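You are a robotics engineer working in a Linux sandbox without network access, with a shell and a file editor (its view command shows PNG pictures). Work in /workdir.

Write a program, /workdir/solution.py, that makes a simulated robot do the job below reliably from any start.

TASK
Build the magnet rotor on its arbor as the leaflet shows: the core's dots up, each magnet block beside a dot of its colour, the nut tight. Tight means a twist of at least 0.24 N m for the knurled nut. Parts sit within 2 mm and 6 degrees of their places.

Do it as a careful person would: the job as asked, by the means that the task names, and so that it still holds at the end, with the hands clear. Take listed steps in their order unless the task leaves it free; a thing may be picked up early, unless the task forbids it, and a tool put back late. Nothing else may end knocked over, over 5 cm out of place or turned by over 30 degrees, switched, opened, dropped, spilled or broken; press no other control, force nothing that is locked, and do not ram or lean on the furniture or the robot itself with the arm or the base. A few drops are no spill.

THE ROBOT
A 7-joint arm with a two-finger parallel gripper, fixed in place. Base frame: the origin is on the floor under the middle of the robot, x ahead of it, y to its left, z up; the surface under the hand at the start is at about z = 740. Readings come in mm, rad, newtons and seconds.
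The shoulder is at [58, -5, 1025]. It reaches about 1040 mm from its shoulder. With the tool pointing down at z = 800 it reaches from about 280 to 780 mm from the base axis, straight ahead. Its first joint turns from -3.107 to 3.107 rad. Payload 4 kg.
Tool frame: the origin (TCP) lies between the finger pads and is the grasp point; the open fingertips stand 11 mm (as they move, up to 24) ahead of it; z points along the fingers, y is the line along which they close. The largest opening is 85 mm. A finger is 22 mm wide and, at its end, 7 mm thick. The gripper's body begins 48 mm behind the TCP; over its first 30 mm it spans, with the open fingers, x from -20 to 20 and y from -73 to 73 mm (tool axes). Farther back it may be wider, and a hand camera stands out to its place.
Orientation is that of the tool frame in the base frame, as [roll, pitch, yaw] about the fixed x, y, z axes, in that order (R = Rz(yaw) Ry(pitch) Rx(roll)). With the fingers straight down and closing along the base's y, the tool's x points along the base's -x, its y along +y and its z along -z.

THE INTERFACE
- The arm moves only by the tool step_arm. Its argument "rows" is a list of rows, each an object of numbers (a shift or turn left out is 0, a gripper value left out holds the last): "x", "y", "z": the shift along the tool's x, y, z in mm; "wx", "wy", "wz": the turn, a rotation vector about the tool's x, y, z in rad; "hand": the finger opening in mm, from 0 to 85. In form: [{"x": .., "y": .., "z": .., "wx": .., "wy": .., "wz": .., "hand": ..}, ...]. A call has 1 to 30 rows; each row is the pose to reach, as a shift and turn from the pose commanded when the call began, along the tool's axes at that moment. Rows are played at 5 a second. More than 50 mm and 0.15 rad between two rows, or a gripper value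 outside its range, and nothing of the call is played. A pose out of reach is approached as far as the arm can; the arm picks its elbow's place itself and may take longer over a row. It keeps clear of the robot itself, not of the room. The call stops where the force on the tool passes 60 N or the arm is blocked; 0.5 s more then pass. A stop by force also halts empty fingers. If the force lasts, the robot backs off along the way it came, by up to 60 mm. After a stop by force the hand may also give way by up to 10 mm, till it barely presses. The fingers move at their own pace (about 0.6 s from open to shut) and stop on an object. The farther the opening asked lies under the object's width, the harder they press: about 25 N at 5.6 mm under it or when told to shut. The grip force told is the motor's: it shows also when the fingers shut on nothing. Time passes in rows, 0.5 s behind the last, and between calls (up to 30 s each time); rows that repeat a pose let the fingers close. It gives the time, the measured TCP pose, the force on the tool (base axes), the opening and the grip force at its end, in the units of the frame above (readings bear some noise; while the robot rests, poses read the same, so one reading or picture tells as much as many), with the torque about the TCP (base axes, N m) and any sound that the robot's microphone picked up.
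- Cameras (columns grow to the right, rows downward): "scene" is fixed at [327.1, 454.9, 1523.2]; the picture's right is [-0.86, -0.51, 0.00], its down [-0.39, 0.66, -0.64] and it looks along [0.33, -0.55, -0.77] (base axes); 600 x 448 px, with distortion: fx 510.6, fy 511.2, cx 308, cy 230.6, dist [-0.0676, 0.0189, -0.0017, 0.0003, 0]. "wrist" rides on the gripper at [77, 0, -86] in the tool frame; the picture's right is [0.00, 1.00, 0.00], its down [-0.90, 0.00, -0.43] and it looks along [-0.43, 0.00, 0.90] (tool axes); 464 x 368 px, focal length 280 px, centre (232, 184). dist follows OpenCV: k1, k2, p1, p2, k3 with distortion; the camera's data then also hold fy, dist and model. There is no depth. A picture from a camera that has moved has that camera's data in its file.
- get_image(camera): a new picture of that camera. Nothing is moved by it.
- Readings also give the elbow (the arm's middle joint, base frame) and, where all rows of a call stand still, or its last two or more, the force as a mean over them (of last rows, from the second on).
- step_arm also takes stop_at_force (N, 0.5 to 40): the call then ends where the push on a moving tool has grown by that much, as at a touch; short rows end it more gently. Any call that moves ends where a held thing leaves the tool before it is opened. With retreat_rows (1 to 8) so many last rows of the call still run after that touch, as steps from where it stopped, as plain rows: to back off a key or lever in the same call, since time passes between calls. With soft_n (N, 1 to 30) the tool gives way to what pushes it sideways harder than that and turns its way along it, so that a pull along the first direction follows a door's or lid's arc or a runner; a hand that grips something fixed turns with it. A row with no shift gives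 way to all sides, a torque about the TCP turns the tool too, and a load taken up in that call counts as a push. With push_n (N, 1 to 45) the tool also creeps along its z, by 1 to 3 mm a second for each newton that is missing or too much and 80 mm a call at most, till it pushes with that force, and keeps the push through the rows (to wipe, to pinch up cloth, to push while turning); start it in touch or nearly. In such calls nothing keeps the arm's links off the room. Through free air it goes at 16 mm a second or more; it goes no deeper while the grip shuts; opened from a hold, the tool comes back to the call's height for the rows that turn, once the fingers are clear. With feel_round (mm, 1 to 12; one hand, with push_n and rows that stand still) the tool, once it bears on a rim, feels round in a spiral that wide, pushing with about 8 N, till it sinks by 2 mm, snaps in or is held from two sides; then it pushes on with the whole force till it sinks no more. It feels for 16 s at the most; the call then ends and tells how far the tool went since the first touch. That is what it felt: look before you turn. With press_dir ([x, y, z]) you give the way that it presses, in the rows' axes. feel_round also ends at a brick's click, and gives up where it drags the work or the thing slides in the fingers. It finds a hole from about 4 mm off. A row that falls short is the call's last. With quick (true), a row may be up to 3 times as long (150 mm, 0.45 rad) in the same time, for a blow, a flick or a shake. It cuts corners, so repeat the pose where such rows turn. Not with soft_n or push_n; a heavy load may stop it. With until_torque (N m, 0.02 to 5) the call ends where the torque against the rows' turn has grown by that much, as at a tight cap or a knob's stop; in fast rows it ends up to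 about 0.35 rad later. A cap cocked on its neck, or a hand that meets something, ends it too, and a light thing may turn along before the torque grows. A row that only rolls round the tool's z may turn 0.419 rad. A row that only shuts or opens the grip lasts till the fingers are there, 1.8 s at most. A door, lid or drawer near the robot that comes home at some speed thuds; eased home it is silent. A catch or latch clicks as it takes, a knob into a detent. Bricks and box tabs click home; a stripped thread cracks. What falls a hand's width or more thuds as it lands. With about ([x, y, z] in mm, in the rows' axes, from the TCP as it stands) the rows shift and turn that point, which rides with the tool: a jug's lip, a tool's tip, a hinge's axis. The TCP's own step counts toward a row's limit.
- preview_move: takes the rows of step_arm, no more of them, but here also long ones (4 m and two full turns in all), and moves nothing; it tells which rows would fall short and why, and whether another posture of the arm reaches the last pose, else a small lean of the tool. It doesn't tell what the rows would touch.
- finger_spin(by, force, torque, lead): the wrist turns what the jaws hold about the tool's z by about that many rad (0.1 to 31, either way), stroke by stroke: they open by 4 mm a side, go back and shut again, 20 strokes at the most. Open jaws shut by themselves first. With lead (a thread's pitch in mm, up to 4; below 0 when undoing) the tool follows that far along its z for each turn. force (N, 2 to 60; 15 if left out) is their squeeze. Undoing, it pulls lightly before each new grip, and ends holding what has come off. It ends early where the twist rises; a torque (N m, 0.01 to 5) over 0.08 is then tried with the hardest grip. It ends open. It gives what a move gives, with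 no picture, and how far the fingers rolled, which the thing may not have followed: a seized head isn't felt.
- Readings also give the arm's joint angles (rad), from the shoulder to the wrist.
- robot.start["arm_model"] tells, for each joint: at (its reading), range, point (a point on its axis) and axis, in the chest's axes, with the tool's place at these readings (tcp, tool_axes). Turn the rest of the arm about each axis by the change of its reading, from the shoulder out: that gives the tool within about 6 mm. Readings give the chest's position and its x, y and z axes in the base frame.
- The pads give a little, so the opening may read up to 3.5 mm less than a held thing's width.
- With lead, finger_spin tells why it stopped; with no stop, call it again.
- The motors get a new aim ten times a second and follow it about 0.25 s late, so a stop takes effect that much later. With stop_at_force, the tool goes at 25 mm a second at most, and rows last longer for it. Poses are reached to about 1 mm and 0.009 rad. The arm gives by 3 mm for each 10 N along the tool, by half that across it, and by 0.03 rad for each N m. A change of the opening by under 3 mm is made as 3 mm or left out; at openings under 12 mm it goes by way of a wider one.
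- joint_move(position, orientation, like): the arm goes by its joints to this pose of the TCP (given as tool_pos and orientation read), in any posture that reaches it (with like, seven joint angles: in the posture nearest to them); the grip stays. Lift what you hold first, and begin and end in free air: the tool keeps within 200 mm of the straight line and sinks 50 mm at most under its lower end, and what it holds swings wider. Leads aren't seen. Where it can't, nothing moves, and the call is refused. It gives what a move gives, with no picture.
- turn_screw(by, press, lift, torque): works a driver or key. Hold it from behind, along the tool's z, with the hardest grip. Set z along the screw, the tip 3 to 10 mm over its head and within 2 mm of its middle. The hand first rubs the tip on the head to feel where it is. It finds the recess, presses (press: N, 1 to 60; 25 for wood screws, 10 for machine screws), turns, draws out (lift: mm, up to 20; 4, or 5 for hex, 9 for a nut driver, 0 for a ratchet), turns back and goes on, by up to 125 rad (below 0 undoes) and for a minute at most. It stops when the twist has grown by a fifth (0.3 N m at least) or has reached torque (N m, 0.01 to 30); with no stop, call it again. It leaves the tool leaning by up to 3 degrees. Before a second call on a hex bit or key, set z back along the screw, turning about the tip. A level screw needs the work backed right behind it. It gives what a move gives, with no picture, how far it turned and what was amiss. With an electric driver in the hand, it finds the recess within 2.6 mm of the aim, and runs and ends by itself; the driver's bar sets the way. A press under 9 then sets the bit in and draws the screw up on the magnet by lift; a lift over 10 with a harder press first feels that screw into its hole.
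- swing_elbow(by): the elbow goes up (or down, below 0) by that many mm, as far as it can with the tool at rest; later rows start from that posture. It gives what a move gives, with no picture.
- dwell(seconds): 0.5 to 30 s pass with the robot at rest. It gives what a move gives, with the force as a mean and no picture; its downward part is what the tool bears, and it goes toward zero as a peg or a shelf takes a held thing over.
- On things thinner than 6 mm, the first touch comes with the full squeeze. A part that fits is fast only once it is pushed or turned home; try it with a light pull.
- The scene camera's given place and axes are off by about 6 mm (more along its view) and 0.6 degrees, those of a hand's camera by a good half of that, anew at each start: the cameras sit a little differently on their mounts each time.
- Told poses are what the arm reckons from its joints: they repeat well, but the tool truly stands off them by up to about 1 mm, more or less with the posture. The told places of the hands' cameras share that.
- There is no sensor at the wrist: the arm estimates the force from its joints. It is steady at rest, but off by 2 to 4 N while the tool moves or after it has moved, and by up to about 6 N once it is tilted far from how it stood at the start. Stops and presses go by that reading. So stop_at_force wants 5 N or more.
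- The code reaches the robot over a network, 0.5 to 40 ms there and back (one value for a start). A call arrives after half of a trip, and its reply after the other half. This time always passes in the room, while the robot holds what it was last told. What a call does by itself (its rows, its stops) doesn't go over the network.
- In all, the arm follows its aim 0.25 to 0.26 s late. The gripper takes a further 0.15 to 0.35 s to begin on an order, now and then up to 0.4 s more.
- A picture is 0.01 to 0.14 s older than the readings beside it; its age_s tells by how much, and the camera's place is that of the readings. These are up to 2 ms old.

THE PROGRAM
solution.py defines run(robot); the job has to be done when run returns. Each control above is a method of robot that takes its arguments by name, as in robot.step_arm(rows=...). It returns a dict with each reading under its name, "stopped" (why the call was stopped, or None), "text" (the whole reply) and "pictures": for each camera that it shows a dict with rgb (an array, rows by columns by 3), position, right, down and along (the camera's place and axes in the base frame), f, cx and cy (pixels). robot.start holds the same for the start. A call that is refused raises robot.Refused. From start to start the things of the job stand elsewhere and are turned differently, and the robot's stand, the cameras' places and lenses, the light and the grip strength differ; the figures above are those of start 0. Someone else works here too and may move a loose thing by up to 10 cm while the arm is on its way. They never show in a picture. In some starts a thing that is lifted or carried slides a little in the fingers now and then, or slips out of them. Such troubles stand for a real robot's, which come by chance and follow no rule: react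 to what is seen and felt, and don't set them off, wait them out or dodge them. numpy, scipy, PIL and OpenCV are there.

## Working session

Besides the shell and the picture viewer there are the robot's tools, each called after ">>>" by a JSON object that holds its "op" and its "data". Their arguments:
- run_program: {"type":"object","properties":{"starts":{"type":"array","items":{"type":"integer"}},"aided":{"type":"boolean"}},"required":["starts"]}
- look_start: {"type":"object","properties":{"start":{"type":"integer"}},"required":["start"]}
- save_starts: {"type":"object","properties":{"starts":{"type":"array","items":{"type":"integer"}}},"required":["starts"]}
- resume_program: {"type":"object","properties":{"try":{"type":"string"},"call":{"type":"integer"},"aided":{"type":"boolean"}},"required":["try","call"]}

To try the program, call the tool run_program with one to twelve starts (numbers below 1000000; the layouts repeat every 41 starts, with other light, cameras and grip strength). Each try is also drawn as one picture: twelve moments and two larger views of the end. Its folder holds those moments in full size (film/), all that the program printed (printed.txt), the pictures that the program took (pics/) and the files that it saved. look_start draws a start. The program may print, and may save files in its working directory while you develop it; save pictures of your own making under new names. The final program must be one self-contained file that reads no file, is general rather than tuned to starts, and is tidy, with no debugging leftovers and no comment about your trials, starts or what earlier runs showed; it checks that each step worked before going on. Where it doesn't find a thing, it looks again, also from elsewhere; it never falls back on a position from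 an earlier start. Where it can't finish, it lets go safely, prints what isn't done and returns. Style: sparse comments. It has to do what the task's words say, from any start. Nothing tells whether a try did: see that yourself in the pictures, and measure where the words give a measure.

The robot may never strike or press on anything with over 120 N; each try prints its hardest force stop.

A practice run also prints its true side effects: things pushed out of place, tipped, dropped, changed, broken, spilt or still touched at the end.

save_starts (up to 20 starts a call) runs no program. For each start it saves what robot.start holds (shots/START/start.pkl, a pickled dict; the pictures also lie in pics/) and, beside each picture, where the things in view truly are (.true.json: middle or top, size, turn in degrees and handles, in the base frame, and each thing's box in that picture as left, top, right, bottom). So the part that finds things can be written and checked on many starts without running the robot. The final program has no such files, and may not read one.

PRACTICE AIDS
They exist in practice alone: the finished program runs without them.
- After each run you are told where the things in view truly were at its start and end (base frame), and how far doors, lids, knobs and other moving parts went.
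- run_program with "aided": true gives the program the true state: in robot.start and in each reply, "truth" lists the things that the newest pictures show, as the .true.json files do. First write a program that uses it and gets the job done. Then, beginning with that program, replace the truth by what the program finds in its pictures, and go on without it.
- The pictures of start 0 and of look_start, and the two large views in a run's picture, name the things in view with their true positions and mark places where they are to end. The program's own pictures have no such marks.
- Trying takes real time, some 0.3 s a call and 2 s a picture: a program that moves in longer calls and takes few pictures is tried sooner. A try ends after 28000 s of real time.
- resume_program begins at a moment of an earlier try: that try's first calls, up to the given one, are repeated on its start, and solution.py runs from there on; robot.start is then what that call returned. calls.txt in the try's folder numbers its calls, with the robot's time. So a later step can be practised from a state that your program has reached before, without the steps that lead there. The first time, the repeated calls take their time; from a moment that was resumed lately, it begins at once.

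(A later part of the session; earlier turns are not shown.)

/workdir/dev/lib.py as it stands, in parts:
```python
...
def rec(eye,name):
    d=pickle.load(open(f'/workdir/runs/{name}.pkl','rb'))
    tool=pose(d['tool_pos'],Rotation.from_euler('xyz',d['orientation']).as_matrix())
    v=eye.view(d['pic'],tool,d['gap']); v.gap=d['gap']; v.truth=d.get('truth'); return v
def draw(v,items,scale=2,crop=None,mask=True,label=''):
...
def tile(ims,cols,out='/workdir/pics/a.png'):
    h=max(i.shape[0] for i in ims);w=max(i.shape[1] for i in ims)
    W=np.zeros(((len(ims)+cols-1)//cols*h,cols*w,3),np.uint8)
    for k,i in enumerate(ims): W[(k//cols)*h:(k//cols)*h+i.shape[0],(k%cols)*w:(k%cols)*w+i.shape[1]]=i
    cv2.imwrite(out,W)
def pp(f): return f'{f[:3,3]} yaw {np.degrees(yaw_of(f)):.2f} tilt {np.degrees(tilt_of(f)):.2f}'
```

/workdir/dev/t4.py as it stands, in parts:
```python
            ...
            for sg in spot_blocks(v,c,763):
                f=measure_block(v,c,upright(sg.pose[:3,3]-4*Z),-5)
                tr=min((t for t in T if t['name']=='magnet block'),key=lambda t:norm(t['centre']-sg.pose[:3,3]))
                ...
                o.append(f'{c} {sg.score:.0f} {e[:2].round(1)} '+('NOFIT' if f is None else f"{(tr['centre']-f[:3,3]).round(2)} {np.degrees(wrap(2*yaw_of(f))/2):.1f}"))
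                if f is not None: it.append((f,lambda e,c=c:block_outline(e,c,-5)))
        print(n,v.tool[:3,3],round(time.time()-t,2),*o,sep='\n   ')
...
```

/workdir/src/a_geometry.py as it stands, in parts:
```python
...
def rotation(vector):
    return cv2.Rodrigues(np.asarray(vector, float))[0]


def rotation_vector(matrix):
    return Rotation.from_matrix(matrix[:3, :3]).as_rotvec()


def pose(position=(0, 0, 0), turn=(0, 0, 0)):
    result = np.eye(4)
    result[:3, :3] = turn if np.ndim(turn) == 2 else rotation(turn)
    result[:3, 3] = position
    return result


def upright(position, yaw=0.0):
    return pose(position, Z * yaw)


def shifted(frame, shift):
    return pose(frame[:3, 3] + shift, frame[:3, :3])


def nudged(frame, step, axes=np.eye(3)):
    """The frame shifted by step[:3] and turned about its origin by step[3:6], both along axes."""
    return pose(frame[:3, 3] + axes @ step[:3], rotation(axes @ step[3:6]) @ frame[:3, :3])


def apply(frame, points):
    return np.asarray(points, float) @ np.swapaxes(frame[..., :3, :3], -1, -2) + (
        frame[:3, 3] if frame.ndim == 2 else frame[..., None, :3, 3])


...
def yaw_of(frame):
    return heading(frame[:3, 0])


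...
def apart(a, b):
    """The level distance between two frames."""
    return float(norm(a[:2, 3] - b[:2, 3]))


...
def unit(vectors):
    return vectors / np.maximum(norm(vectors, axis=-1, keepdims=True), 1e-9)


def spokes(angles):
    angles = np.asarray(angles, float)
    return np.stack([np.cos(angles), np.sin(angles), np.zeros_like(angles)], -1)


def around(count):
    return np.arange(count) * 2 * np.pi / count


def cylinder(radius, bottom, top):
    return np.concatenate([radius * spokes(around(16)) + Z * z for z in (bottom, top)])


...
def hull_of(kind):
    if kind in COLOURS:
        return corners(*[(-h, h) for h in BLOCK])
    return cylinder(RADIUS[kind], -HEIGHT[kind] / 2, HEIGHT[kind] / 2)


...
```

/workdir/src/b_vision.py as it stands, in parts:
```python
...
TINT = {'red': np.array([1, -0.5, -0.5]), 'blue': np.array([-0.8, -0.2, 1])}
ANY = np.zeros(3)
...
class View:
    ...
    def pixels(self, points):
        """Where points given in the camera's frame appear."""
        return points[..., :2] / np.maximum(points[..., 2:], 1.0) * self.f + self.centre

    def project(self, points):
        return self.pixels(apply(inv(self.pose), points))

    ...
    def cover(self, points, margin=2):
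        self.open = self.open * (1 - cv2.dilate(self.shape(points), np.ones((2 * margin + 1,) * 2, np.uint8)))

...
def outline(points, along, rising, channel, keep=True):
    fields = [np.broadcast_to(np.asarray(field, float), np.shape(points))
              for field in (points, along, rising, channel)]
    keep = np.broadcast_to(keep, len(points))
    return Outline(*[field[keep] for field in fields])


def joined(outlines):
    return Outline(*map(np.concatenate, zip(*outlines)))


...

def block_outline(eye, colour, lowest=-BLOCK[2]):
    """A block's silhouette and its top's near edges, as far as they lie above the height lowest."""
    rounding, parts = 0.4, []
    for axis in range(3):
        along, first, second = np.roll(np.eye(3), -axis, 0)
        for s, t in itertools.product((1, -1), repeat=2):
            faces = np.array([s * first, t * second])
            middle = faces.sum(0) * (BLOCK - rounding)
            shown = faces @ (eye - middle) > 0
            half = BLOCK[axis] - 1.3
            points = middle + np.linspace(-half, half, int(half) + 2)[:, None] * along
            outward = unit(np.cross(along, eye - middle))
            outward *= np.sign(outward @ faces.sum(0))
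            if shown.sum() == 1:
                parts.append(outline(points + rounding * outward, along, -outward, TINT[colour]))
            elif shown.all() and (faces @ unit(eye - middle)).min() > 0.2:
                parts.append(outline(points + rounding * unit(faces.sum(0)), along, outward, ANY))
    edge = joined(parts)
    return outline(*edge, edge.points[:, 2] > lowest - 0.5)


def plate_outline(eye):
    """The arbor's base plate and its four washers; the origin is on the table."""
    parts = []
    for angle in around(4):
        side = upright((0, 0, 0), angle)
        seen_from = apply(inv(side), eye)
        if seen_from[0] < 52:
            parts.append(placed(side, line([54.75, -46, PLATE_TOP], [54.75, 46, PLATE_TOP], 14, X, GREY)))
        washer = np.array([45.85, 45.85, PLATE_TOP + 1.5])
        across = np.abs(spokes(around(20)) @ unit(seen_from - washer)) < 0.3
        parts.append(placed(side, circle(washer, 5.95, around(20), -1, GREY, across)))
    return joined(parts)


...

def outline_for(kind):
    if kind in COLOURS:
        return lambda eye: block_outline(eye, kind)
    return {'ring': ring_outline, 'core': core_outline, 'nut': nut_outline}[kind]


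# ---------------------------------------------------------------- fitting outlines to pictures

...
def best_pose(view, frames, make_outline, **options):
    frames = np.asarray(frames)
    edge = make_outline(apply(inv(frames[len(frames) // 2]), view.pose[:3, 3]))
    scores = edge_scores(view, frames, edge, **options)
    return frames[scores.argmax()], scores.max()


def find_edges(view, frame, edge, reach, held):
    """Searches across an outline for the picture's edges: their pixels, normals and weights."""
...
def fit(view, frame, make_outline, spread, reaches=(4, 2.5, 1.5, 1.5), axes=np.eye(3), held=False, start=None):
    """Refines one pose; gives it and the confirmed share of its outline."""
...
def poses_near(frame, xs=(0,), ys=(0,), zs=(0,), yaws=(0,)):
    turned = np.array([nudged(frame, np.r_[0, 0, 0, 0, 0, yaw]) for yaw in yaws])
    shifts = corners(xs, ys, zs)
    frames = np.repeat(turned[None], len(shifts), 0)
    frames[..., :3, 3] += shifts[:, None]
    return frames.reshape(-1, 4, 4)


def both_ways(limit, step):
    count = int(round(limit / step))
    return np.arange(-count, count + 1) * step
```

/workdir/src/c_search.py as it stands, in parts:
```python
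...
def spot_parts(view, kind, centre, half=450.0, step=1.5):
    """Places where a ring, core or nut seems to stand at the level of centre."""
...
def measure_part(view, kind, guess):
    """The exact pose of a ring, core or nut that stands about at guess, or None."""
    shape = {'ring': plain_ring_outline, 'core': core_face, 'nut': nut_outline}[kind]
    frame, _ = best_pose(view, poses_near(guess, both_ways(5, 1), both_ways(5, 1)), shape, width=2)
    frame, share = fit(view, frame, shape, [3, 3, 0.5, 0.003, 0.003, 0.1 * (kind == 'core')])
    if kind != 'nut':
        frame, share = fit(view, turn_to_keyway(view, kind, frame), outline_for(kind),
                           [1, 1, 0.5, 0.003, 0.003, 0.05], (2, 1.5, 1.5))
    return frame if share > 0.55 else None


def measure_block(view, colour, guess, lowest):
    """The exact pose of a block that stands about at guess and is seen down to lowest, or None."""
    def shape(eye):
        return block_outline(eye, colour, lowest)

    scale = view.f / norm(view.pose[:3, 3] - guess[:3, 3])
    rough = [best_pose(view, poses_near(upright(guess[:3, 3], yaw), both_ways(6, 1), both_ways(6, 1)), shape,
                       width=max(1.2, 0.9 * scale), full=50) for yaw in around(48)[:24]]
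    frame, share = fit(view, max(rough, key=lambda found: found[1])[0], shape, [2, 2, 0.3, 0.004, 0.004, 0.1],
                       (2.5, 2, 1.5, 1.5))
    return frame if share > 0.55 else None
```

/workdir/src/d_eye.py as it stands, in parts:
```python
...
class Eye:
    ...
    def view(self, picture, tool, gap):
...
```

```bash
cd /workdir/dev; cat > t7.py <<'E'
from lib import *
from scipy.optimize import least_squares
eye=Eye(); eye.mount=np.load('mount4.npy')
def bo(eye_,half,rounding,lowest):
    parts=[]
    for axis in range(3):
        along, first, second = np.roll(np.eye(3), -axis, 0)
        for s, t in itertools.product((1, -1), repeat=2):
            faces = np.array([s * first, t * second])
            middle = faces.sum(0) * (half - rounding)
            shown = faces @ (eye_ - faces.sum(0)*BLOCK) > 0
            h = BLOCK[axis] - 1.5
            points = middle + np.linspace(-h, h, int(h) + 2)[:, None] * along
            keep=(faces.sum(0)*BLOCK+np.linspace(-h, h, int(h) + 2)[:, None] * along)[:,2]>lowest
            outward = unit(np.cross(along, eye_ - middle)); outward *= np.sign(outward @ faces.sum(0))
            if shown.sum() == 1: parts.append(outline(points + rounding * outward, along, -outward, ANY,keep))
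            elif shown.all() and (faces @ unit(eye_ - faces.sum(0)*BLOCK)).min() > 0.2: parts.append(outline(points + rounding * unit(faces.sum(0)), along, outward, ANY,keep))
    return joined(parts)
B=[(c,np.array([x,y,759.])+[-.15,-.25,-.3]) for c,x in (('red',605),('blue',655)) for y in (132.3,177.3,222.3,267.3)]
views=[rec(eye,n) for n in ['005_start4/t_%d'%i for i in range(6)]+['008_start4/m_above','008_start4/m_pre']]
x=np.r_[2.4,6.8,15,0.4,np.zeros(24+2*len(views))]
for it in range(3):
    M=[]
    def fr(x,j,i): return inv(v0[i])@upright(B[j][1]+[x[4+3*j]+x[28+2*i],x[5+3*j]+x[29+2*i],0],x[6+3*j])
    v0=[v.pose for v in views]
    for i,v in enumerate(views):
        for j in range(8):
            f=fr(x,j,i); e=bo(inv(f)[:3,3],x[:3],x[3],0)
            uv,n,w,seen=find_edges(v,f,e,1.5,False)
            if seen.sum()>8: M.append((i,j,inv(f)[:3,3],uv,n,w,seen))
    def res(x):
        return np.concatenate([np.sum((views[i].pixels(apply(fr(x,j,i),bo(ey,x[:3],x[3],0).points[seen]))-uv)*n,1)*w for i,j,ey,uv,n,w,seen in M]+[x[28:]*2,x[4:28]*.1])
    r=least_squares(res,x,loss='soft_l1',f_scale=0.2,max_nfev=6); x=r.x
    print(x[:4],np.median(np.abs(r.fun)))
print((x[4:28].reshape(8,3)*[1,1,57.3]).T); print(x[28:].reshape(-1,2).T)
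E
timeout 500 python3 t7.py
```

```text
[ 2.43  6.93 15.17  1.28] 0.14372840301102333
[ 2.42  6.93 15.25  1.29] 0.13778323886100316
[ 2.43  6.94 15.23  1.33] 0.13543709736950776
[[ 0.2   0.17  0.14  0.13  0.01 -0.1  -0.11 -0.18]
 [ 0.32  0.06 -0.19 -0.38  0.32  0.14 -0.1  -0.35]
 [ 0.62 -0.43 -0.13  0.49  0.21 -0.27 -0.3  -0.23]]
[[ 0.06  0.03  0.05 -0.33  0.04 -0.06 -0.11  0.06]
 [ 0.08  0.13  0.16  0.25 -0.08 -0.16 -0.15 -0.19]]
```

```bash
cd /workdir; python3 - <<'E'
s=open('src/b_vision.py').read()
old=s[s.index('def block_outline'):s.index('def plate_outline')]
new='''def block_outline(eye, channel=ANY, lowest=-BLOCK[2]):
    """A block's silhouette and its near edges, as far as they lie above the height lowest."""
    rounding, parts = 1.25, []
    for axis in range(3):
        along, first, second = np.roll(np.eye(3), -axis, 0)
        for s, t in itertools.product((1, -1), repeat=2):
            faces = np.array([s * first, t * second])
            middle = faces.sum(0) * (BLOCK - rounding)
            shown = faces @ (eye - middle) > 0
            half = BLOCK[axis] - 1.5
            points = middle + np.linspace(-half, half, int(half) + 3)[:, None] * along
            outward = unit(np.cross(along, eye - middle))
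            outward *= np.sign(outward @ faces.sum(0))
            if shown.sum() == 1:
                parts.append(outline(points + rounding * outward, along, -outward, channel))
            elif shown.all() and (faces @ unit(eye - middle)).min() > 0.2:
                parts.append(outline(points + rounding * unit(faces.sum(0)), along, outward, ANY))
    edge = joined(parts)
    return outline(*edge, edge.points[:, 2] > lowest - 0.5)


'''
s=s.replace(old,new)
old=s[s.index('def outline_for'):s.index('# ---------------------------------------------------------------- fitting')]
new='''OUTLINES = {'ring': ring_outline, 'core': core_outline, 'nut': nut_outline, 'red': block_outline,
            'blue': block_outline}


'''
s=s.replace(old,new)
open('src/b_vision.py','w').write(s)
s=open('src/c_search.py').read()
s=s.replace('outline_for(kind)','OUTLINES[kind]')
old=s[s.index('def measure_block'):]
new='''def measure_block(view, colour, guess, lowest):
    """The exact pose of a block that stands about at guess and is seen down to lowest, or None."""
    scale = view.f / norm(view.pose[:3, 3] - guess[:3, 3])
    rough = [best_pose(view, poses_near(upright(guess[:3, 3], yaw), both_ways(3.5, 0.7), both_ways(3.5, 0.7)),
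                       lambda eye: block_outline(eye, TINT[colour], lowest), width=max(1.2, 0.7 * scale), full=50)
             for yaw in around(48)[:24]]
    frame, share = fit(view, max(rough, key=lambda found: found[1])[0], lambda eye: block_outline(eye, ANY, lowest),
                       [2, 2, 0.3, 0.004, 0.004, 0.1], (2.5, 2, 1.5, 1.5))
    return frame if share > 0.55 else None
'''
open('src/c_search.py','w').write(s.replace(old,new))
E
cd dev; sed -i 's/lambda e,c=c:block_outline(e,c,-5)/lambda e:block_outline(e,ANY,-2)/; s/upright(sg.pose\[:3,3\]-4\*Z),-5)/upright(sg.pose[:3,3]-4*Z),-2)/; s/o.append(f.{c} {sg.score:.0f} {e\[:2\].round(1)} .+/o.append(/; s/sep=.\\n   ./sep=" | "/' t4.py; python3 t4.py
cat > t8.py <<'E'
from lib import *
ims=[]
def crop(v,f,r=60):
    u=v.project(f[:3,3]).round().astype(int); u=np.clip(u,r,[464-r,368-r]); return (u[0]-r,u[1]-r,u[0]+r,u[1]+r)
eye=Eye(); eye.mount=np.load('mount4.npy')
def show(g): return f'{g[:3,3]} rot {np.degrees(rotation_vector(g@pose(turn=np.pi*X)))}'
for run,pre,names,p in (('009_start4','m0',['grip','over','over2','hover'],[605,132.3]),('009_start4','m1',['grip','over','over2','hover'],[655,132.3]),('009_start4','m2',['grip','over','over2','hover'],[655,177.3]),('008_start4','m',['grip','lift','over'],[605,132.3])):
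    for n in names:
        v=rec(eye,f'{run}/{pre}_{n}')
        if n=='grip':
            g0=inv(v.tool)@upright(np.r_[p,759.]+[0,0,-.3]); g0[1,3]=0; print('blind',show(g0)); continue
        out=[]
        for sp in ([.6,.3,.3,.01,.02,.02],[3,.3,3,.02,.1,.03]):
            f,sh=fit(v,v.tool@g0,block_outline,sp,(2.5,2,1.5,1.5),v.tool[:3,:3],True)
            g=inv(v.tool)@f; out.append(show(g)+f' bottom {apply(g,-15*Z)} {sh:.2f}')
        print(pre,n,*out)
        if n=='over':
            c,sh=fit(v,upright([640,0,803],np.pi),core_face,[1,1,.5,.004,.004,.03],(3,2,1.5,1.5)); print('   core',pp(c),sh)
            ims.append(draw(v,[(f,block_outline),(c,core_face)],4,crop(v,f,60),label=n))
for run,pre,names,kind,z in (('007_start4','r',['grip','lift','over'],'ring',744),('009_start4','r',['grip','over'],'ring',744),('007_start4','c',['grip','lift','over'],'core',755),('009_start4','n2',['grip','lift','over','hover'],'nut',746)):
    v=rec(eye,f'{run}/{pre}_pre'); sg=min(spot_parts(v,kind,np.r_[v.tool[:2,3],740],100),key=lambda s:apart(s.pose,v.tool)); f0=measure_part(v,kind,sg.pose); g0=inv(v.tool)@f0; print(kind,'pre',g0[:3,3],np.degrees(yaw_of(g0))); g0[1,3]=0
    for n in names:
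        v=rec(eye,f'{run}/{pre}_{n}')
        f,sh=fit(v,v.tool@g0,OUTLINES[kind],[2,.4,2,.02,.05,.05],(4,2.5,1.5,1.5),v.tool[:3,:3],True); g=inv(v.tool)@f
        print('  ',n,g[:3,3],round(np.degrees(yaw_of(g)),2),np.degrees(g[:2,2]),round(sh,2))
        if n=='over': ims.append(draw(v,[(f,OUTLINES[kind])],3,crop(v,f,80),label=n))
tile(ims,4,'/workdir/pics/b.png')
E
python3 t8.py
```

```text
t_0 | [630.5 190.9 854.5] | 0.72 | [-0.02 -0.46  0.01] 1.1 | [-0.02 -0.27  0.03] 1.0 | [-0.09  0.05  0.03] 0.9 | [-0.09  0.33  0.02] 2.3 | [ 0.15 -0.45  0.03] -0.9 | [ 0.22 -0.17  0.04] -1.0 | [ 0.13 -0.01  0.04] -0.0 | [0.02 0.2  0.01] -2.4
t_2 | [592.7 176.5 809.8] | 0.63 | [0.06 0.05 0.11] 0.2 | [ 0.07 -0.04  0.01] -0.7 | [ 0.07 -0.29  0.09] 0.2 | [-0.04 -0.49  0.02] 0.6 | [0.18 0.23 0.08] 0.6 | [ 0.18 -0.11  0.08] 0.5 | [ 0.03 -0.48  0.06] 0.0 | [ 0.14 -0.28  0.04] 0.1
t_far | [601.4 181.3 909.2] | 0.61 | [-0.1  -0.09  0.02] 0.3 | [-0.06  0.02  0.02] 0.2 | [0.15 0.26 0.01] -2.9 | [0.2  0.46 0.01] -0.9 | [ 0.31 -0.22  0.  ] 0.2 | [ 0.39 -0.06  0.01] -2.5 | [0.47 0.37 0.  ] 2.5 | [0.49 0.67 0.  ] -4.3
m_above | [604.6 131.8 813.4] | 0.53 | [0.15 0.02 0.02] -0.7 | [ 0.22 -0.25  0.07] -0.3 | NOFIT | [0.25 0.17 0.11] -0.6 | [0.27 0.3  0.06] 0.8 | [ 0.3  -0.08  0.06] 1.1 | [ 0.05 -0.2  -0.02] -0.1
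m_pre | [605.  132.5 788.2] | 0.52 | [0.14 0.14 0.18] -0.7 | [ 0.04  0.05 -0.  ] -1.2 | [ 0.09 -0.17  0.07] 0.1 | [ 0.11  0.27 -0.01] 0.6 | [ 0.03 -0.03  0.01] 2.7 | [-0.15 -0.22 -0.03] -0.8
n_above | [604.4 176.9 814.4] | 0.44 | [ 0.48  0.45 -0.01] -1.9 | [-0.02 -0.29 -0.06] 1.0 | [-0.09 -0.37 -0.01] 0.2 | [-0.13 -0.08  0.08] 1.0 | [ 0.22 -0.17  0.02] -1.1 | [ 0.5  -0.64 -0.09] 2.1
tray | [466.4  91.2 850.5] | 0.0
blind [-0.14  0.   30.6 ] rot [-0.32  0.11  0.11]
m0 over [ 0.15 -0.24 30.72] rot [-0.39  3.    0.02] bottom [ 0.94 -0.14 45.7 ] 0.84 [-1.14 -0.23 32.95] rot [-0.54  4.25 -0.  ] bottom [-0.02 -0.09 47.91] 0.91
   core [639.44  -0.32 802.8 ] yaw -179.18 tilt 0.08 0.8819444444444444
m0 over2 [-0.29 -0.15 30.68] rot [-0.54  1.2  -0.1 ] bottom [ 0.02 -0.01 45.68] 0.92 [-2.21 -0.13 33.64] rot [-0.68  1.76 -0.36] bottom [-1.75  0.05 48.63] 0.92
m0 hover [-0.17 -0.23 30.69] rot [-0.48  1.71  0.04] bottom [ 0.27 -0.1  45.68] 0.89 [-1.52 -0.2  32.81] rot [-0.53  2.12  0.02] bottom [-0.97 -0.06 47.8 ] 0.94
blind [ 0.26  0.   30.5 ] rot [-0.05  0.49  0.19]
m1 over [ 0.38  0.25 30.52] rot [0.99 1.46 0.61] bottom [ 0.77 -0.01 45.52] 0.89 [-0.34  0.32 31.73] rot [1.44 2.31 1.56] bottom [ 0.27 -0.05 46.71] 0.89
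   core [639.62  -0.06 802.94] yaw -179.22 tilt 0.01 0.8591549295774648
m1 over2 [-0.05 -0.01 30.56] rot [-1.16  0.87  0.05] bottom [ 0.18  0.29 45.56] 0.81 [-1.98  0.06 33.59] rot [-1.44  1.16 -0.06] bottom [-1.67  0.44 48.58] 0.91
m1 hover [ 0.05 -0.02 30.58] rot [-1.06  1.23  0.03] bottom [ 0.37  0.25 45.57] 0.91 [-1.64  0.04 33.22] rot [-1.26  1.69 -0.23] bottom [-1.2   0.37 48.21] 0.91
blind [-0.19  0.   30.7 ] rot [-0.12 -0.17  0.18]
m2 over [-0.17  0.3  30.69] rot [ 0.87 -0.01  0.21] bottom [-0.17  0.07 45.69] 0.83 [ 0.71  0.15 30.16] rot [1.56 2.1  1.45] bottom [ 1.26 -0.25 45.14] 0.77
   core [640.19  -0.46 803.06] yaw -179.39 tilt 0.04 0.8321678321678322
m2 over2 [-0.16  0.28 30.72] rot [0.89 0.05 0.37] bottom [-0.15  0.05 45.71] 0.91 [-0.15  0.24 30.7 ] rot [ 1.26 -0.05  0.62] bottom [-0.17 -0.09 45.7 ] 0.88
m2 hover [-0.09 -0.08 30.72] rot [-0.79  0.24  0.42] bottom [-0.03  0.13 45.71] 0.86 [-0.41 -0.08 31.22] rot [-0.99  0.48  0.42] bottom [-0.29  0.18 46.21] 0.88
blind [ 0.14  0.   29.6 ] rot [0.18 0.28 0.12]
m lift [-0.24 -0.04 29.67] rot [-0.98  0.99 -0.11] bottom [ 0.02  0.22 44.67] 0.83 [-2.19  0.03 32.65] rot [-1.23  1.46 -0.45] bottom [-1.81  0.35 47.64] 0.86
m over [-0.16 -0.1  29.64] rot [-0.69  0.63  0.06] bottom [ 0.    0.08 44.64] 0.91 [-1.77 -0.04 32.11] rot [-1.1   1.15 -0.4 ] bottom [-1.47  0.25 47.1 ] 0.91
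   core [639.71  -0.38 802.63] yaw -179.29 tilt 0.11 0.8802816901408451
ring pre [ 0.7  -0.03 17.62] 179.3564374820348
   grip [ 0.44 -0.04 18.15] 179.05 [ 0.43 -0.1 ] 0.72
   lift [-0.32 -0.04 19.09] 178.32 [1.52 0.15] 0.66
   over [-0.08  0.06 18.74] -179.8 [0.66 0.47] 0.79
ring pre [ 0.56 -0.29 17.37] 179.44036200966454
   grip [-0.57 -0.01 19.15] -179.93 [1.6  0.36] 0.78
   over [ 0.07  0.05 18.28] 179.21 [0.8  0.25] 0.76
core pre [-1.12  0.58 17.78] -138.86636338758996
   grip [-0.98 -0.02 17.99] -138.79 [-0.04  0.07] 1.0
   lift [-0.95 -0.02 17.96] -138.79 [-0.05  0.05] 0.97
   over [-0.99 -0.02 17.99] -138.78 [-0.02  0.07] 0.97
nut pre [ 1.13  0.25 20.9 ] -0.0028788464941439155
   grip [ 1.   -0.02 21.12] -0.0 [ 0.36 -0.2 ] 0.82
   lift [ 0.43 -0.01 21.84] -0.0 [ 0.58 -0.17] 0.74
   over [ 0.32 -0.06 21.95] -0.0 [ 0.4  -0.12] 0.78
   hover [ 0.52 -0.02 21.77] -0.0 [0.1 0. ] 0.78
```

View /workdir/pics/b.png

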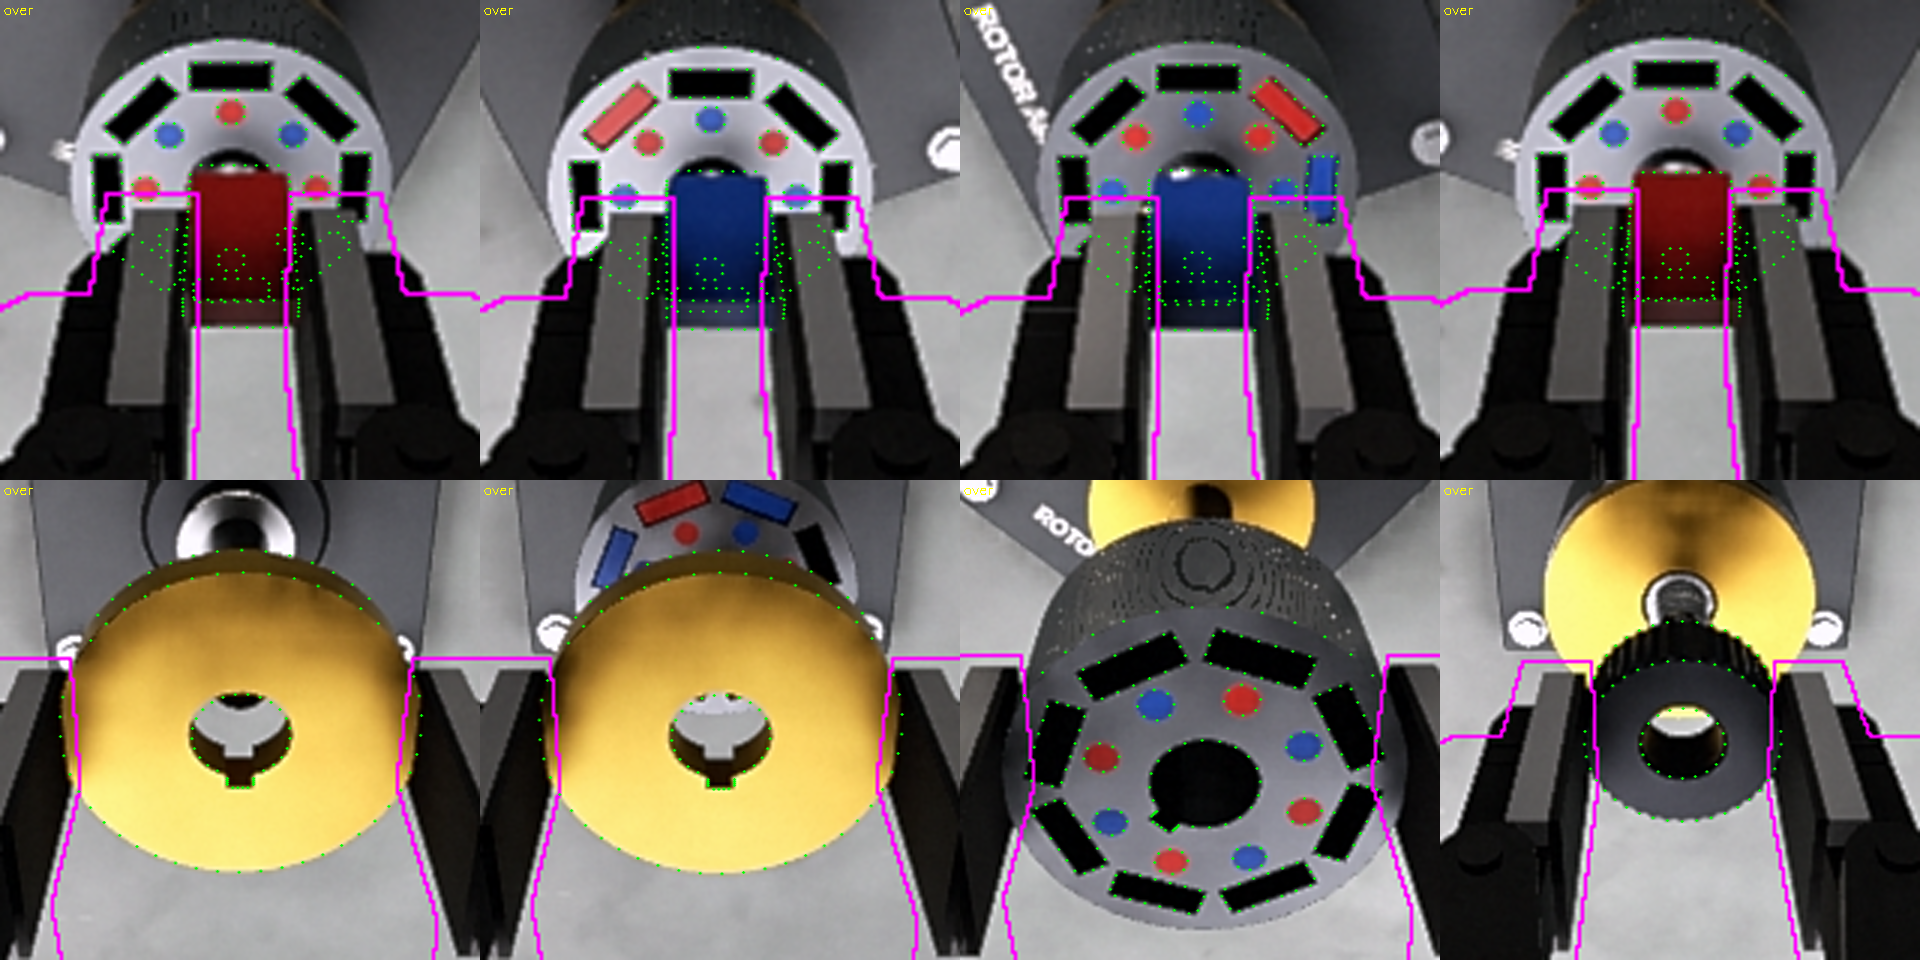

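```bash
cd /workdir/dev; cat > t8.py <<'E'
from lib import *
eye=Eye(); eye.mount=np.load('mount4.npy')
def show(g): return f'{g[:3,3]} rot {np.degrees(rotation_vector(g@pose(turn=np.pi*X))).round(1)}'
for run,pre,names,p,c in (('009_start4','m0',['grip','over','over2','hover','in'],[605,132.3],'red'),('009_start4','m1',['grip','over','over2','hover','in'],[655,132.3],'blue'),('009_start4','m2',['grip','over','over2','hover'],[655,177.3],'blue'),('008_start4','m',['grip','lift','over'],[605,132.3],'red')):
    for n in names:
        v=rec(eye,f'{run}/{pre}_{n}')
        if n=='grip':
            g0=inv(v.tool)@upright(np.r_[p,759.]+[0,0,-.3]); g0[1,3]=0; print('blind',show(g0),v.gap); continue
        out=[]
        for ch in (TINT[c],):
          for sp in ([.6,.2,.2,.006,.02,.01],[3,.2,3,.006,.1,.01]):
            f,sh=fit(v,v.tool@g0,lambda e:block_outline(e,ch),sp,(2.5,2,1.5,1.5),v.tool[:3,:3],True)
            g=inv(v.tool)@f; out.append(show(g)+f' bottom {apply(g,-15*Z)} {sh:.2f}')
        print(pre,n,*out)
        if n[:4]=='over':
            v.cover(apply(v.tool@g0,hull_of('red')),2); v.cover(apply(upright([640,0,740]),cylinder(7.5,78,100)),1)
            cc,sh=fit(v,upright([640,0,802.7],np.pi),core_face,[1,1,.05,.001,.001,.03],(3,2,1.5,1.5)); print('      core',pp(cc),round(sh,2))
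for n in ['007_start4/c_done','008_start4/m_done','008_start4/n_done','009_start4/m0_done','009_start4/m1_done','009_start4/m2_done']:
    v=rec(eye,n);v.cover(apply(upright([640,0,740]),cylinder(7.5,78,100)),1)
    for sz in (.05,2):
        cc,sh=fit(v,upright([640,0,802.7],np.pi),core_face,[1,1,sz,.001,.001,.03],(3,2,1.5,1.5)); print(n,round(np.degrees(yaw_of(v.tool))),'core',pp(cc),round(sh,2),end='  ')
    print()
E
python3 t8.py
```

```text
blind [-0.14  0.   30.6 ] rot [-0.3  0.1  0.1] 14.0
m0 over [-0.27 -0.01 30.67] rot [0.1 1.8 0.1] bottom [ 0.21 -0.05 45.67] 0.92 [-3.74  0.13 36.13] rot [0.1 3.1 0.1] bottom [-2.94  0.1  51.1 ] 0.91
      core [639.36  -0.34 802.7 ] yaw -179.20 tilt 0.00 1.0
m0 over2 [-0.41  0.05 30.66] rot [-0.   1.2  0.1] bottom [-0.08  0.06 45.65] 0.81 [-3.64  0.17 35.74] rot [-0.1  2.1  0.1] bottom [-3.08  0.21 50.73] 0.89
      core [639.73  -0.34 802.7 ] yaw -179.32 tilt 0.00 1.0
m0 hover [-0.07  0.02 30.66] rot [0.1 2.6 0.1] bottom [ 0.62 -0.01 45.65] 0.94 [-2.81  0.12 34.98] rot [0.  3.7 0.1] bottom [-1.83  0.11 49.95] 0.98
m0 in [-0.48  0.13 30.64] rot [-0.2  1.   0.2] bottom [-0.21  0.19 45.64] 0.56 [-2.82  0.22 34.41] rot [-0.2  2.2  0.3] bottom [-2.24  0.26 49.4 ] 0.56
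blind [ 0.26  0.   30.5 ] rot [-0.1  0.5  0.2] 14.0
m1 over [ 0.03  0.04 30.56] rot [-0.2  2.1  0.3] bottom [ 0.58  0.1  45.55] 0.88 [-3.15  0.15 35.62] rot [-0.2  2.9  0.3] bottom [-2.39  0.2  50.6 ] 0.88
      core [639.51  -0.01 802.7 ] yaw -179.22 tilt 0.00 1.0
m1 over2 [-0.28  0.1  30.53] rot [-0.2  0.7  0.2] bottom [-0.09  0.15 45.53] 0.88 [-2.85  0.14 34.51] rot [-0.2  1.3  0.3] bottom [-2.51  0.19 49.5 ] 0.84
      core [639.56  -0.11 802.7 ] yaw -179.32 tilt 0.00 1.0
m1 hover [ 0.15  0.06 30.56] rot [-0.1  2.6  0.2] bottom [ 0.83  0.08 45.54] 0.89 [-2.28  0.12 34.35] rot [-0.1  3.3  0.1] bottom [-1.41  0.16 49.33] 0.86
m1 in [-0.2   0.06 30.55] rot [-0.1  1.1  0.2] bottom [ 0.09  0.08 45.54] 0.62 [-2.77  0.13 34.31] rot [-0.1  1.1  0.2] bottom [-2.48  0.16 49.31] 0.64
blind [-0.2  0.  30.7] rot [-0.1 -0.2  0.2] 14.0
m2 over [-0.04 -0.04 30.76] rot [-0.2  0.3  0. ] bottom [ 0.03  0.01 45.76] 0.89 [-2.04  0.03 33.88] rot [-0.2  0.9  0. ] bottom [-1.81  0.08 48.88] 0.95
      core [640.1  -0.6 802.7] yaw -179.44 tilt 0.00 0.99
m2 over2 [-0.26 -0.05 30.72] rot [-0.4 -0.   0.2] bottom [-0.26  0.05 45.72] 0.73 [-1.77  0.01 33.14] rot [-0.4  0.4  0.2] bottom [-1.66  0.11 48.14] 0.75
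      core [640.28  -0.42 802.7 ] yaw -179.39 tilt 0.00 0.98
m2 hover [-0.05 -0.1  30.74] rot [-0.2  1.1  0.2] bottom [ 0.25 -0.04 45.74] 0.75 [-1.75  0.   33.38] rot [-0.2  1.9  0.3] bottom [-1.25  0.04 48.37] 0.81
blind [ 0.14  0.   29.6 ] rot [0.2 0.3 0.1] 14.0
m lift [-0.26  0.07 29.66] rot [-0.   1.2  0.2] bottom [ 0.07  0.08 44.66] 0.92 [-3.56  0.14 34.76] rot [-0.   2.1  0.1] bottom [-3.02  0.15 49.75] 0.97
m over [-0.19  0.16 29.63] rot [0.2 1.4 0.2] bottom [ 0.17  0.11 44.63] 0.77 [-3.04  0.2  34.14] rot [0.  2.2 0.2] bottom [-2.46  0.19 49.13] 0.94
      core [639.69  -0.39 802.7 ] yaw -179.29 tilt 0.00 1.0
007_start4/c_done 41 core [639.6   -0.41 802.7 ] yaw -179.29 tilt 0.00 1.0  007_start4/c_done 41 core [639.61  -0.4  802.76] yaw -179.29 tilt 0.00 1.0  
008_start4/m_done 23 core [639.42  -0.43 802.7 ] yaw -179.17 tilt 0.01 0.89  008_start4/m_done 23 core [639.32  -0.48 802.46] yaw -179.17 tilt 0.00 0.89  
008_start4/n_done 23 core [639.44  -0.23 802.7 ] yaw -177.98 tilt 0.00 0.81  008_start4/n_done 23 core [639.45  -0.22 802.72] yaw -177.98 tilt 0.00 0.81  
009_start4/m0_done 23 core [639.5   -0.32 802.7 ] yaw -179.31 tilt 0.00 1.0  009_start4/m0_done 23 core [639.51  -0.31 802.72] yaw -179.33 tilt 0.00 1.0  
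009_start4/m1_done -22 core [640.01  -0.28 802.7 ] yaw -179.35 tilt 0.00 1.0  009_start4/m1_done -22 core [640.19  -0.35 803.08] yaw -179.35 tilt 0.00 1.0  
009_start4/m2_done 68 core [640.03  -0.52 802.7 ] yaw -179.14 tilt 0.00 0.98  009_start4/m2_done 68 core [640.11  -0.32 803.12] yaw -179.15 tilt 0.01 0.98  
```

```bash
cd /workdir; sed -n 128,160p runs/009_start4/calls.txt | cut -c1-170; grep -n -i "finger_spin" runs/009_start4/calls.txt | cut -c1-150; grep -c . runs/009_start4/calls.txt
```

```text
128 192.8 s get_image
129 193.9 s step_arm
130 195.0 s step_arm
131 195.0 s get_image
132 195.8 s step_arm
133 197.7 s step_arm
134 198.8 s step_arm
135 199.7 s step_arm
136 200.6 s step_arm
137 201.6 s step_arm
138 202.5 s step_arm
139 203.4 s step_arm
140 204.3 s step_arm
141 205.4 s step_arm
142 205.4 s get_image
143 207.0 s step_arm
144 208.1 s step_arm
145 209.6 s step_arm
146 209.6 s get_image
147 210.5 s step_arm
148 210.5 s get_image
149 211.5 s step_arm
150 212.4 s step_arm
151 213.3 s step_arm
152 214.2 s step_arm
153 215.1 s step_arm
154 216.1 s step_arm
155 217.0 s step_arm
156 217.9 s step_arm
157 218.8 s step_arm
158 219.7 s step_arm
159 220.7 s step_arm
160 221.6 s step_arm
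292:292 415.2 s finger_spin
294:294 475.7 s finger_spin
296:296 530.7 s finger_spin
298:298 542.7 s finger_spin
301
```

```bash
cd /workdir; cat > src/e_arm.py <<'E'


# ---------------------------------------------------------------- the arm

DOWN = np.diag([1.0, -1.0, -1.0])
SCATTER = np.diag([0.25, 0.25, 0.5, 0.003, 0.003, 0.003]) ** 2


def offset(start, end):
    """The step with which nudged() leads from start to end."""
    return np.r_[end[:3, 3] - start[:3, 3], rotation_vector(end @ inv(start))]


def straight(start, end, stride, turn=0.13):
    step = offset(start, end)
    count = int(max(norm(step[:3]) / stride, norm(step[3:]) / turn)) + 1
    return [nudged(start, step * (k + 1) / count) for k in range(count)]


class Arm:
    """Plays tool poses and keeps an estimate of the commanded pose, to which all rows refer."""

    def __init__(self, robot):
        self.robot = robot
        self.restart(robot.start)

    def read(self, reply):
        self.gap, self.stopped = reply['finger_gap'], reply['stopped']
        self.tool = pose(reply['tool_pos'], Rotation.from_euler('xyz', reply['orientation']).as_matrix())

    def restart(self, reply):
        self.read(reply)
        self.aim, self.doubt = self.tool, 4 * SCATTER

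    def follow(self, target):
        lever = np.eye(6)
        lever[:3, 3:] = np.cross(np.eye(3), self.aim[:3, 3] - target[:3, 3])
        doubt = lever @ self.doubt @ lever.T + SCATTER / 50
        gain = doubt @ inv(doubt + SCATTER)
        self.aim, self.doubt = nudged(target, gain @ offset(target, self.tool)), doubt - gain @ doubt

    def play(self, frames, hand=None, **options):
        """Moves through the poses; True if the tool got to the last one."""
        for first in range(0, len(frames), 20):
            batch = list(frames[first:first + 20])
            rows = []
            for frame in batch + batch[-1:]:
                step = offset(np.eye(4), inv(self.aim) @ frame)
                rows.append(dict(zip(('x', 'y', 'z', 'wx', 'wy', 'wz'), map(float, step))))
                if hand is not None:
                    rows[-1]['hand'] = float(hand)
            reply = self.robot.step_arm(rows=rows, **options)
            self.read(reply)
            miss = offset(batch[-1], self.tool)
            if self.stopped or norm(miss[:3]) > 5 or norm(miss[3:]) > 0.04:
                self.restart(reply)
                return False
            self.follow(batch[-1])
        return True

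    def move(self, target, stride=30, hand=None):
        return self.play(straight(self.aim, target, stride), hand)

    def feel(self, target, stride, force):
        """Moves straight toward target until something pushes back; gives the distance left."""
        way = unit(target[:3, 3] - self.aim[:3, 3])
        self.play(straight(self.aim, target, stride), stop_at_force=force)
        return float((target[:3, 3] - self.tool[:3, 3]) @ way)

    def set_hand(self, opening):
        self.read(self.robot.step_arm(rows=[{'hand': float(opening)}]))
E
cat > dev/ex7.py <<'E'

np.set_printoptions(suppress=True,precision=2,linewidth=170)
def run(robot):
    a=Arm(robot); eye=Eye(); eye.mount=np.array(MOUNT4)
    def pic(): return eye.view(robot.get_image(camera='wrist')['pictures']['wrist'],a.tool,a.gap)
    def st(t): print('   ',t,a.tool[:3,3],'off',offset(a.aim,a.tool)*[1,1,1,1e3,1e3,1e3],a.stopped)
    ang=np.radians(23.2); R=rotation(Z*ang)@DOWN
    S=np.array([639.6,-0.35,740])+22.2*spokes(ang)
    g=pose([0,0,30.6],np.pi*X)
    def inhand():
        nonlocal g
        a.move(pose(S+Z*160-R[:,0]*28,R)); st('over'); v=pic()
        f,sh=fit(v,v.tool@g,lambda e:block_outline(e,TINT['red']),[1,.2,.3,.006,.05,.01],(2.5,2,1.5,1.5),v.tool[:3,:3],True); g=inv(v.tool)@f
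        v.cover(apply(v.tool@g,hull_of('red')),2); v.cover(apply(upright([640,0,740]),cylinder(7.5,78,100)),1)
        c,s2=fit(v,upright([640,0,802.7],np.pi),core_face,[1,1,.05,.001,.001,.03],(3,2,1.5,1.5))
        print('block',g[:3,3],np.degrees(g[0,2]).round(1),'bottom',apply(g,-15*Z),round(sh,2),'core',c[:3,3],np.degrees(yaw_of(c)).round(2),round(s2,2))
        return c
    for dx,dy in ((0,0),(0.9,0),(-0.9,0),(0,0.9),(1.6,1.0),(-2,-1),(0,0)):
        c=inhand()
        slot=apply(c,15*Z+22.2*spokes(SLOT_ANGLES[4]))
        T=pose(slot-R@apply(g,-15*Z)+R@[dx,dy,0],R)
        a.move(shifted(T,Z*7)); st('h7'); a.move(shifted(T,Z*5)); st('h5'); a.move(shifted(T,Z*3)); st('h3')
        left=a.feel(shifted(T,-Z*6),1.5,8); st(f'offset {dx} {dy} left {left:.1f}')
        if left>3:
            t0=robot.dwell(seconds=0.5)['t']
            r=robot.step_arm(rows=[{}]*3,push_n=9,feel_round=3); a.restart(r)
            print('  FEEL',r['t']-t0,'rel',R.T@(a.tool[:3,3]-T[:3,3]),r['wrist_force'],r['stopped'],'|',r['text'].split('\n')[-1][:250])
        a.move(shifted(a.aim,Z*25),5)
    inhand()
E
build(){ (cat src/*.py; python3 -c "import numpy as np;print('MOUNT4=',np.load('dev/mount4.npy').tolist())"; cat $1) > solution.py; }; build dev/ex7.py
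```

```text
(no output)
```

>>> {"op": "resume_program", "data": {"try": "009_start4", "call": 148}}

```text
start 4: the program ran to its end; ended at 284 s after 55 calls; force stops 0; side effects: wr magnet6 is still touched; picture: runs/010_start4/film.png
truly, at the start (base frame, mm): rotor core middle [747.0, -106.0, 755.0], turned 39.0 degrees; end ring middle [597.0, -301.0, 744.0], turned -104.0 degrees; end ring middle [604.0, -178.0, 744.0], turned 105.0 degrees; magnet block middle [605.0, 267.0, 759.0], turned 0.0 degrees; magnet block middle [655.0, 267.0, 759.0], turned 0.0 degrees; magnet block middle [605.0, 222.0, 759.0], turned 0.0 degrees; magnet block middle [655.0, 222.0, 759.0], turned 0.0 degrees; magnet block middle [605.0, 177.0, 759.0], turned 0.0 degrees; magnet block middle [655.0, 177.0, 759.0], turned 0.0 degrees; magnet block middle [605.0, 132.0, 759.0], turned 0.0 degrees; magnet block middle [655.0, 132.0, 759.0], turned 0.0 degrees; knurled nut middle [744.0, -344.0, 746.0], turned 126.0 degrees
truly, at the end (base frame, mm): rotor core middle [640.0, 0.0, 803.0], turned -178.0 degrees; end ring middle [597.0, -301.0, 744.0], turned -104.0 degrees; end ring middle [640.0, 0.0, 784.0], turned 179.0 degrees; magnet block middle [605.0, 267.0, 759.0], turned 0.0 degrees; magnet block middle [655.0, 267.0, 759.0], turned 0.0 degrees; magnet block middle [605.0, 222.0, 759.0], turned 0.0 degrees; magnet block middle [655.0, 222.0, 759.0], turned 0.0 degrees; magnet block middle [605.0, 177.0, 759.0], turned 0.0 degrees; magnet block middle [655.0, 177.0, 759.0], turned 0.0 degrees; magnet block middle [634.0, -3.0, 870.0], turned 24.0 degrees; magnet block middle [655.0, 132.0, 759.0], turned 0.0 degrees; knurled nut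 middle [744.0, -344.0, 746.0], turned 126.0 degrees; leaflet middle [961.0, 73.0, 873.0], turned -93.0 degrees
  0.31  0.13 -2.54] None
    offset 0 0.9 left -0.1 [659.8   7.2 857.9] off [ 0.33  0.15 -0.09  1.46 -2.12 -3.4 ] None
    over [634.3  -3.  900.6] off [ 0.   -0.31  0.5  -3.8   4.99  4.3 ] None
block [-0.13  0.05 31.53] -4.6 bottom [ 1.08 -0.07 46.48] 0.92 core [639.51  -0.85 802.69] 179.85 1.0
    h7 [661.    6.1 870.5] off [ 0.06 -0.62 -0.58 -3.59  5.03  4.51] None
    h5 [660.7   6.4 869.4] off [-0.2  -0.36  0.2  -3.63  5.02  4.45] None
    h3 [661.1   6.9 867.2] off [ 0.14  0.08  0.02 -0.48 -0.18  0.07] None
    offset 1.6 1.0 left 4.9 [661.1   7.2 863.1] off [ 0.13  0.34  4.28 -1.38 -0.44  0.05] None
  FEEL 5.799999999999983 rel [-1.15 -2.   11.27] [0.6, 0.1, 0.9] stopped in row 3: it sank and bears again, or is held from two sides; the commanded pose is now the measured one | stopped in row 3: it sank and bears again, or is held from two sides; the commanded pose is now the measured one
    over [634.9  -2.6 900.4] off [ 0.34  0.01  0.21 -0.75 -0.99 -0.17] None
block [-0.13  0.02 31.68] -5.9 bottom [ 1.42 -0.12 46.59] 0.89 core [639.5   -0.25 802.7 ] -179.41 1.0
    h7 [656.4   8.6 871.4] off [-0.03  0.46  0.07 -0.76 -1.7  -0.13] None
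    h5 [656.5   7.5 868.9] off [ 0.05 -0.31 -0.29 -0.97 -0.47  0.12] None
    h3 [656.5   7.7 867.1] off [ 0.05 -0.17 -0.15 -1.1  -0.48  0.08] None
    offset -2 -1 left 4.8 [656.9   7.9 863.1] off [ 0.  0.  0.  0. -0.  0.] stopped in row 7: the force on the tool changed by as much as was asked; the commanded pose now lies on the row's line, as far along as the tool got
  FEEL 6.2000000000000455 rel [ 3.53 -0.2  22.09] [-0.7, -0.2, 1.1] stopped in row 3: it sank and bears again, or is held from two sides; the commanded pose is now the measured one | stopped in row 3: it sank and bears again, or is held from two sides; the commanded pose is now the measured one
    over [634.6  -2.6 900. ] off [ 0.16  0.05 -0.01  0.41 -0.25  2.2 ] None
block [-0.75  0.08 31.8 ] -3.4 bottom [ 0.15 -0.05 46.77] 0.92 core [639.45  -0.4  802.69] -177.41 1.0
    h7 [659.3   9.  871.5] off [-0.09  0.05  0.02  0.93 -1.13  2.76] None
    h5 [659.3   9.2 869.2] off [-0.11  0.22 -0.2   0.24 -1.55 -3.76] None
    h3 [659.4   9.2 867.5] off [-0.03  0.23  0.03  0.26 -1.59 -3.91] None
    offset 0 0 left 0.5 [659.4   9.3 859. ] off [-0.04  0.32  0.43  0.21 -1.63 -4.02] None
    over [633.7  -2.7 900.2] off [-0.47 -0.05  0.18  0.34 -1.44  2.67] None
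block [-0.83  0.08 31.95] -3.4 bottom [ 0.07 -0.04 46.92] 0.94 core [639.54  -0.03 802.69] -177.62 1.0
```

```bash
cd /workdir; cut -c1-200 runs/010_start4/printed.txt | head -32
```

```text
    over [634.2  -2.3 900.6] off [-0.03  0.1   0.12  0.29 -0.01  1.74] None
block [-0.11 -0.   30.81] -3.0 bottom [ 0.69 -0.08 45.79] 0.89 core [639.46  -0.07 802.7 ] -179.22 1.0
    h7 [659.2   8.6 869.9] off [-0.04  0.14 -0.32  0.31 -0.55 -2.36] None
    h5 [658.9   8.6 868.8] off [-0.25  0.17  0.21  0.5  -0.63 -2.8 ] None
    h3 [658.9   8.7 866.6] off [-0.27  0.26  0.09  0.58 -0.63 -3.02] None
    offset 0 0 left -0.3 [659.5   8.3 857.2] off [ 0.17 -0.05 -0.23  2.49 -4.88 -1.49] None
    over [633.9  -3.2 900. ] off [-0.32 -0.45 -0.01 -3.11  3.47  5.71] None
block [-0.19  0.01 30.99] -3.2 bottom [ 0.65 -0.11 45.97] 0.95 core [639.32  -0.47 802.7 ] -179.43 1.0
    h7 [660.    8.1 871.7] off [-0.02 -0.12  0.86  0.37 -1.64  4.29] None
    h5 [660.3   8.1 868.3] off [ 0.24 -0.12 -0.31  0.39 -1.66  4.33] None
    h3 [660.3   8.  866.9] off [ 0.24 -0.2   0.2   0.4  -1.66  4.36] None
    offset 0.9 0 left -0.1 [660.3   8.  857.6] off [ 0.23 -0.2  -0.06  0.26 -1.71 -3.34] None
    over [634.3  -2.6 900. ] off [ 0.03  0.02 -0.   -0.46 -0.22 -3.37] None
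block [-0.32  0.01 31.17] -3.1 bottom [ 0.51 -0.12 46.15] 0.95 core [639.59  -0.38 802.7 ] -179.39 1.0
    h7 [658.6   7.7 870.6] off [-0.14  0.03 -0.21  0.2  -1.82 -3.4 ] None
    h5 [658.5   7.8 868. ] off [-0.23  0.11 -0.73 -0.49 -0.25 -3.41] None
    h3 [658.6   7.6 866.4] off [-0.14 -0.06 -0.39 -0.46 -0.23 -3.39] None
    offset -0.9 0 left 1.0 [659.4   8.1 858.8] off [ 0.54  0.37  0.82  1.15 -4.04  4.4 ] None
    over [634.3  -3.  900.2] off [ 0.02 -0.3   0.17  0.35  0.18  4.29] None
block [-0.06  0.04 31.36] -4.3 bottom [ 1.07 -0.08 46.31] 0.95 core [639.66  -0.52 802.69] -178.96 1.0
    h7 [659.4   7.2 870.4] off [-0.01  0.15 -0.53  0.46  0.19  4.4 ] None
    h5 [659.4   7.  868.8] off [-0.01 -0.02 -0.18  0.48  0.2   0.08] None
    h3 [659.4   7.2 866.4] off [-0.01  0.15 -0.53  0.31  0.13 -2.54] None
    offset 0 0.9 left -0.1 [659.8   7.2 857.9] off [ 0.33  0.15 -0.09  1.46 -2.12 -3.4 ] None
    over [634.3  -3.  900.6] off [ 0.   -0.31  0.5  -3.8   4.99  4.3 ] None
block [-0.13  0.05 31.53] -4.6 bottom [ 1.08 -0.07 46.48] 0.92 core [639.51  -0.85 802.69] 179.85 1.0
    h7 [661.    6.1 870.5] off [ 0.06 -0.62 -0.58 -3.59  5.03  4.51] None
    h5 [660.7   6.4 869.4] off [-0.2  -0.36  0.2  -3.63  5.02  4.45] None
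    h3 [661.1   6.9 867.2] off [ 0.14  0.08  0.02 -0.48 -0.18  0.07] None
    offset 1.6 1.0 left 4.9 [661.1   7.2 863.1] off [ 0.13  0.34  4.28 -1.38 -0.44  0.05] None
  FEEL 5.799999999999983 rel [-1.15 -2.   11.27] [0.6, 0.1, 0.9] stopped in row 3: it sank and bears again, or is held from two sides; the commanded pose is now the measured one | stopped in row 3: it
    over [634.9  -2.6 900.4] off [ 0.34  0.01  0.21 -0.75 -0.99 -0.17] None
```

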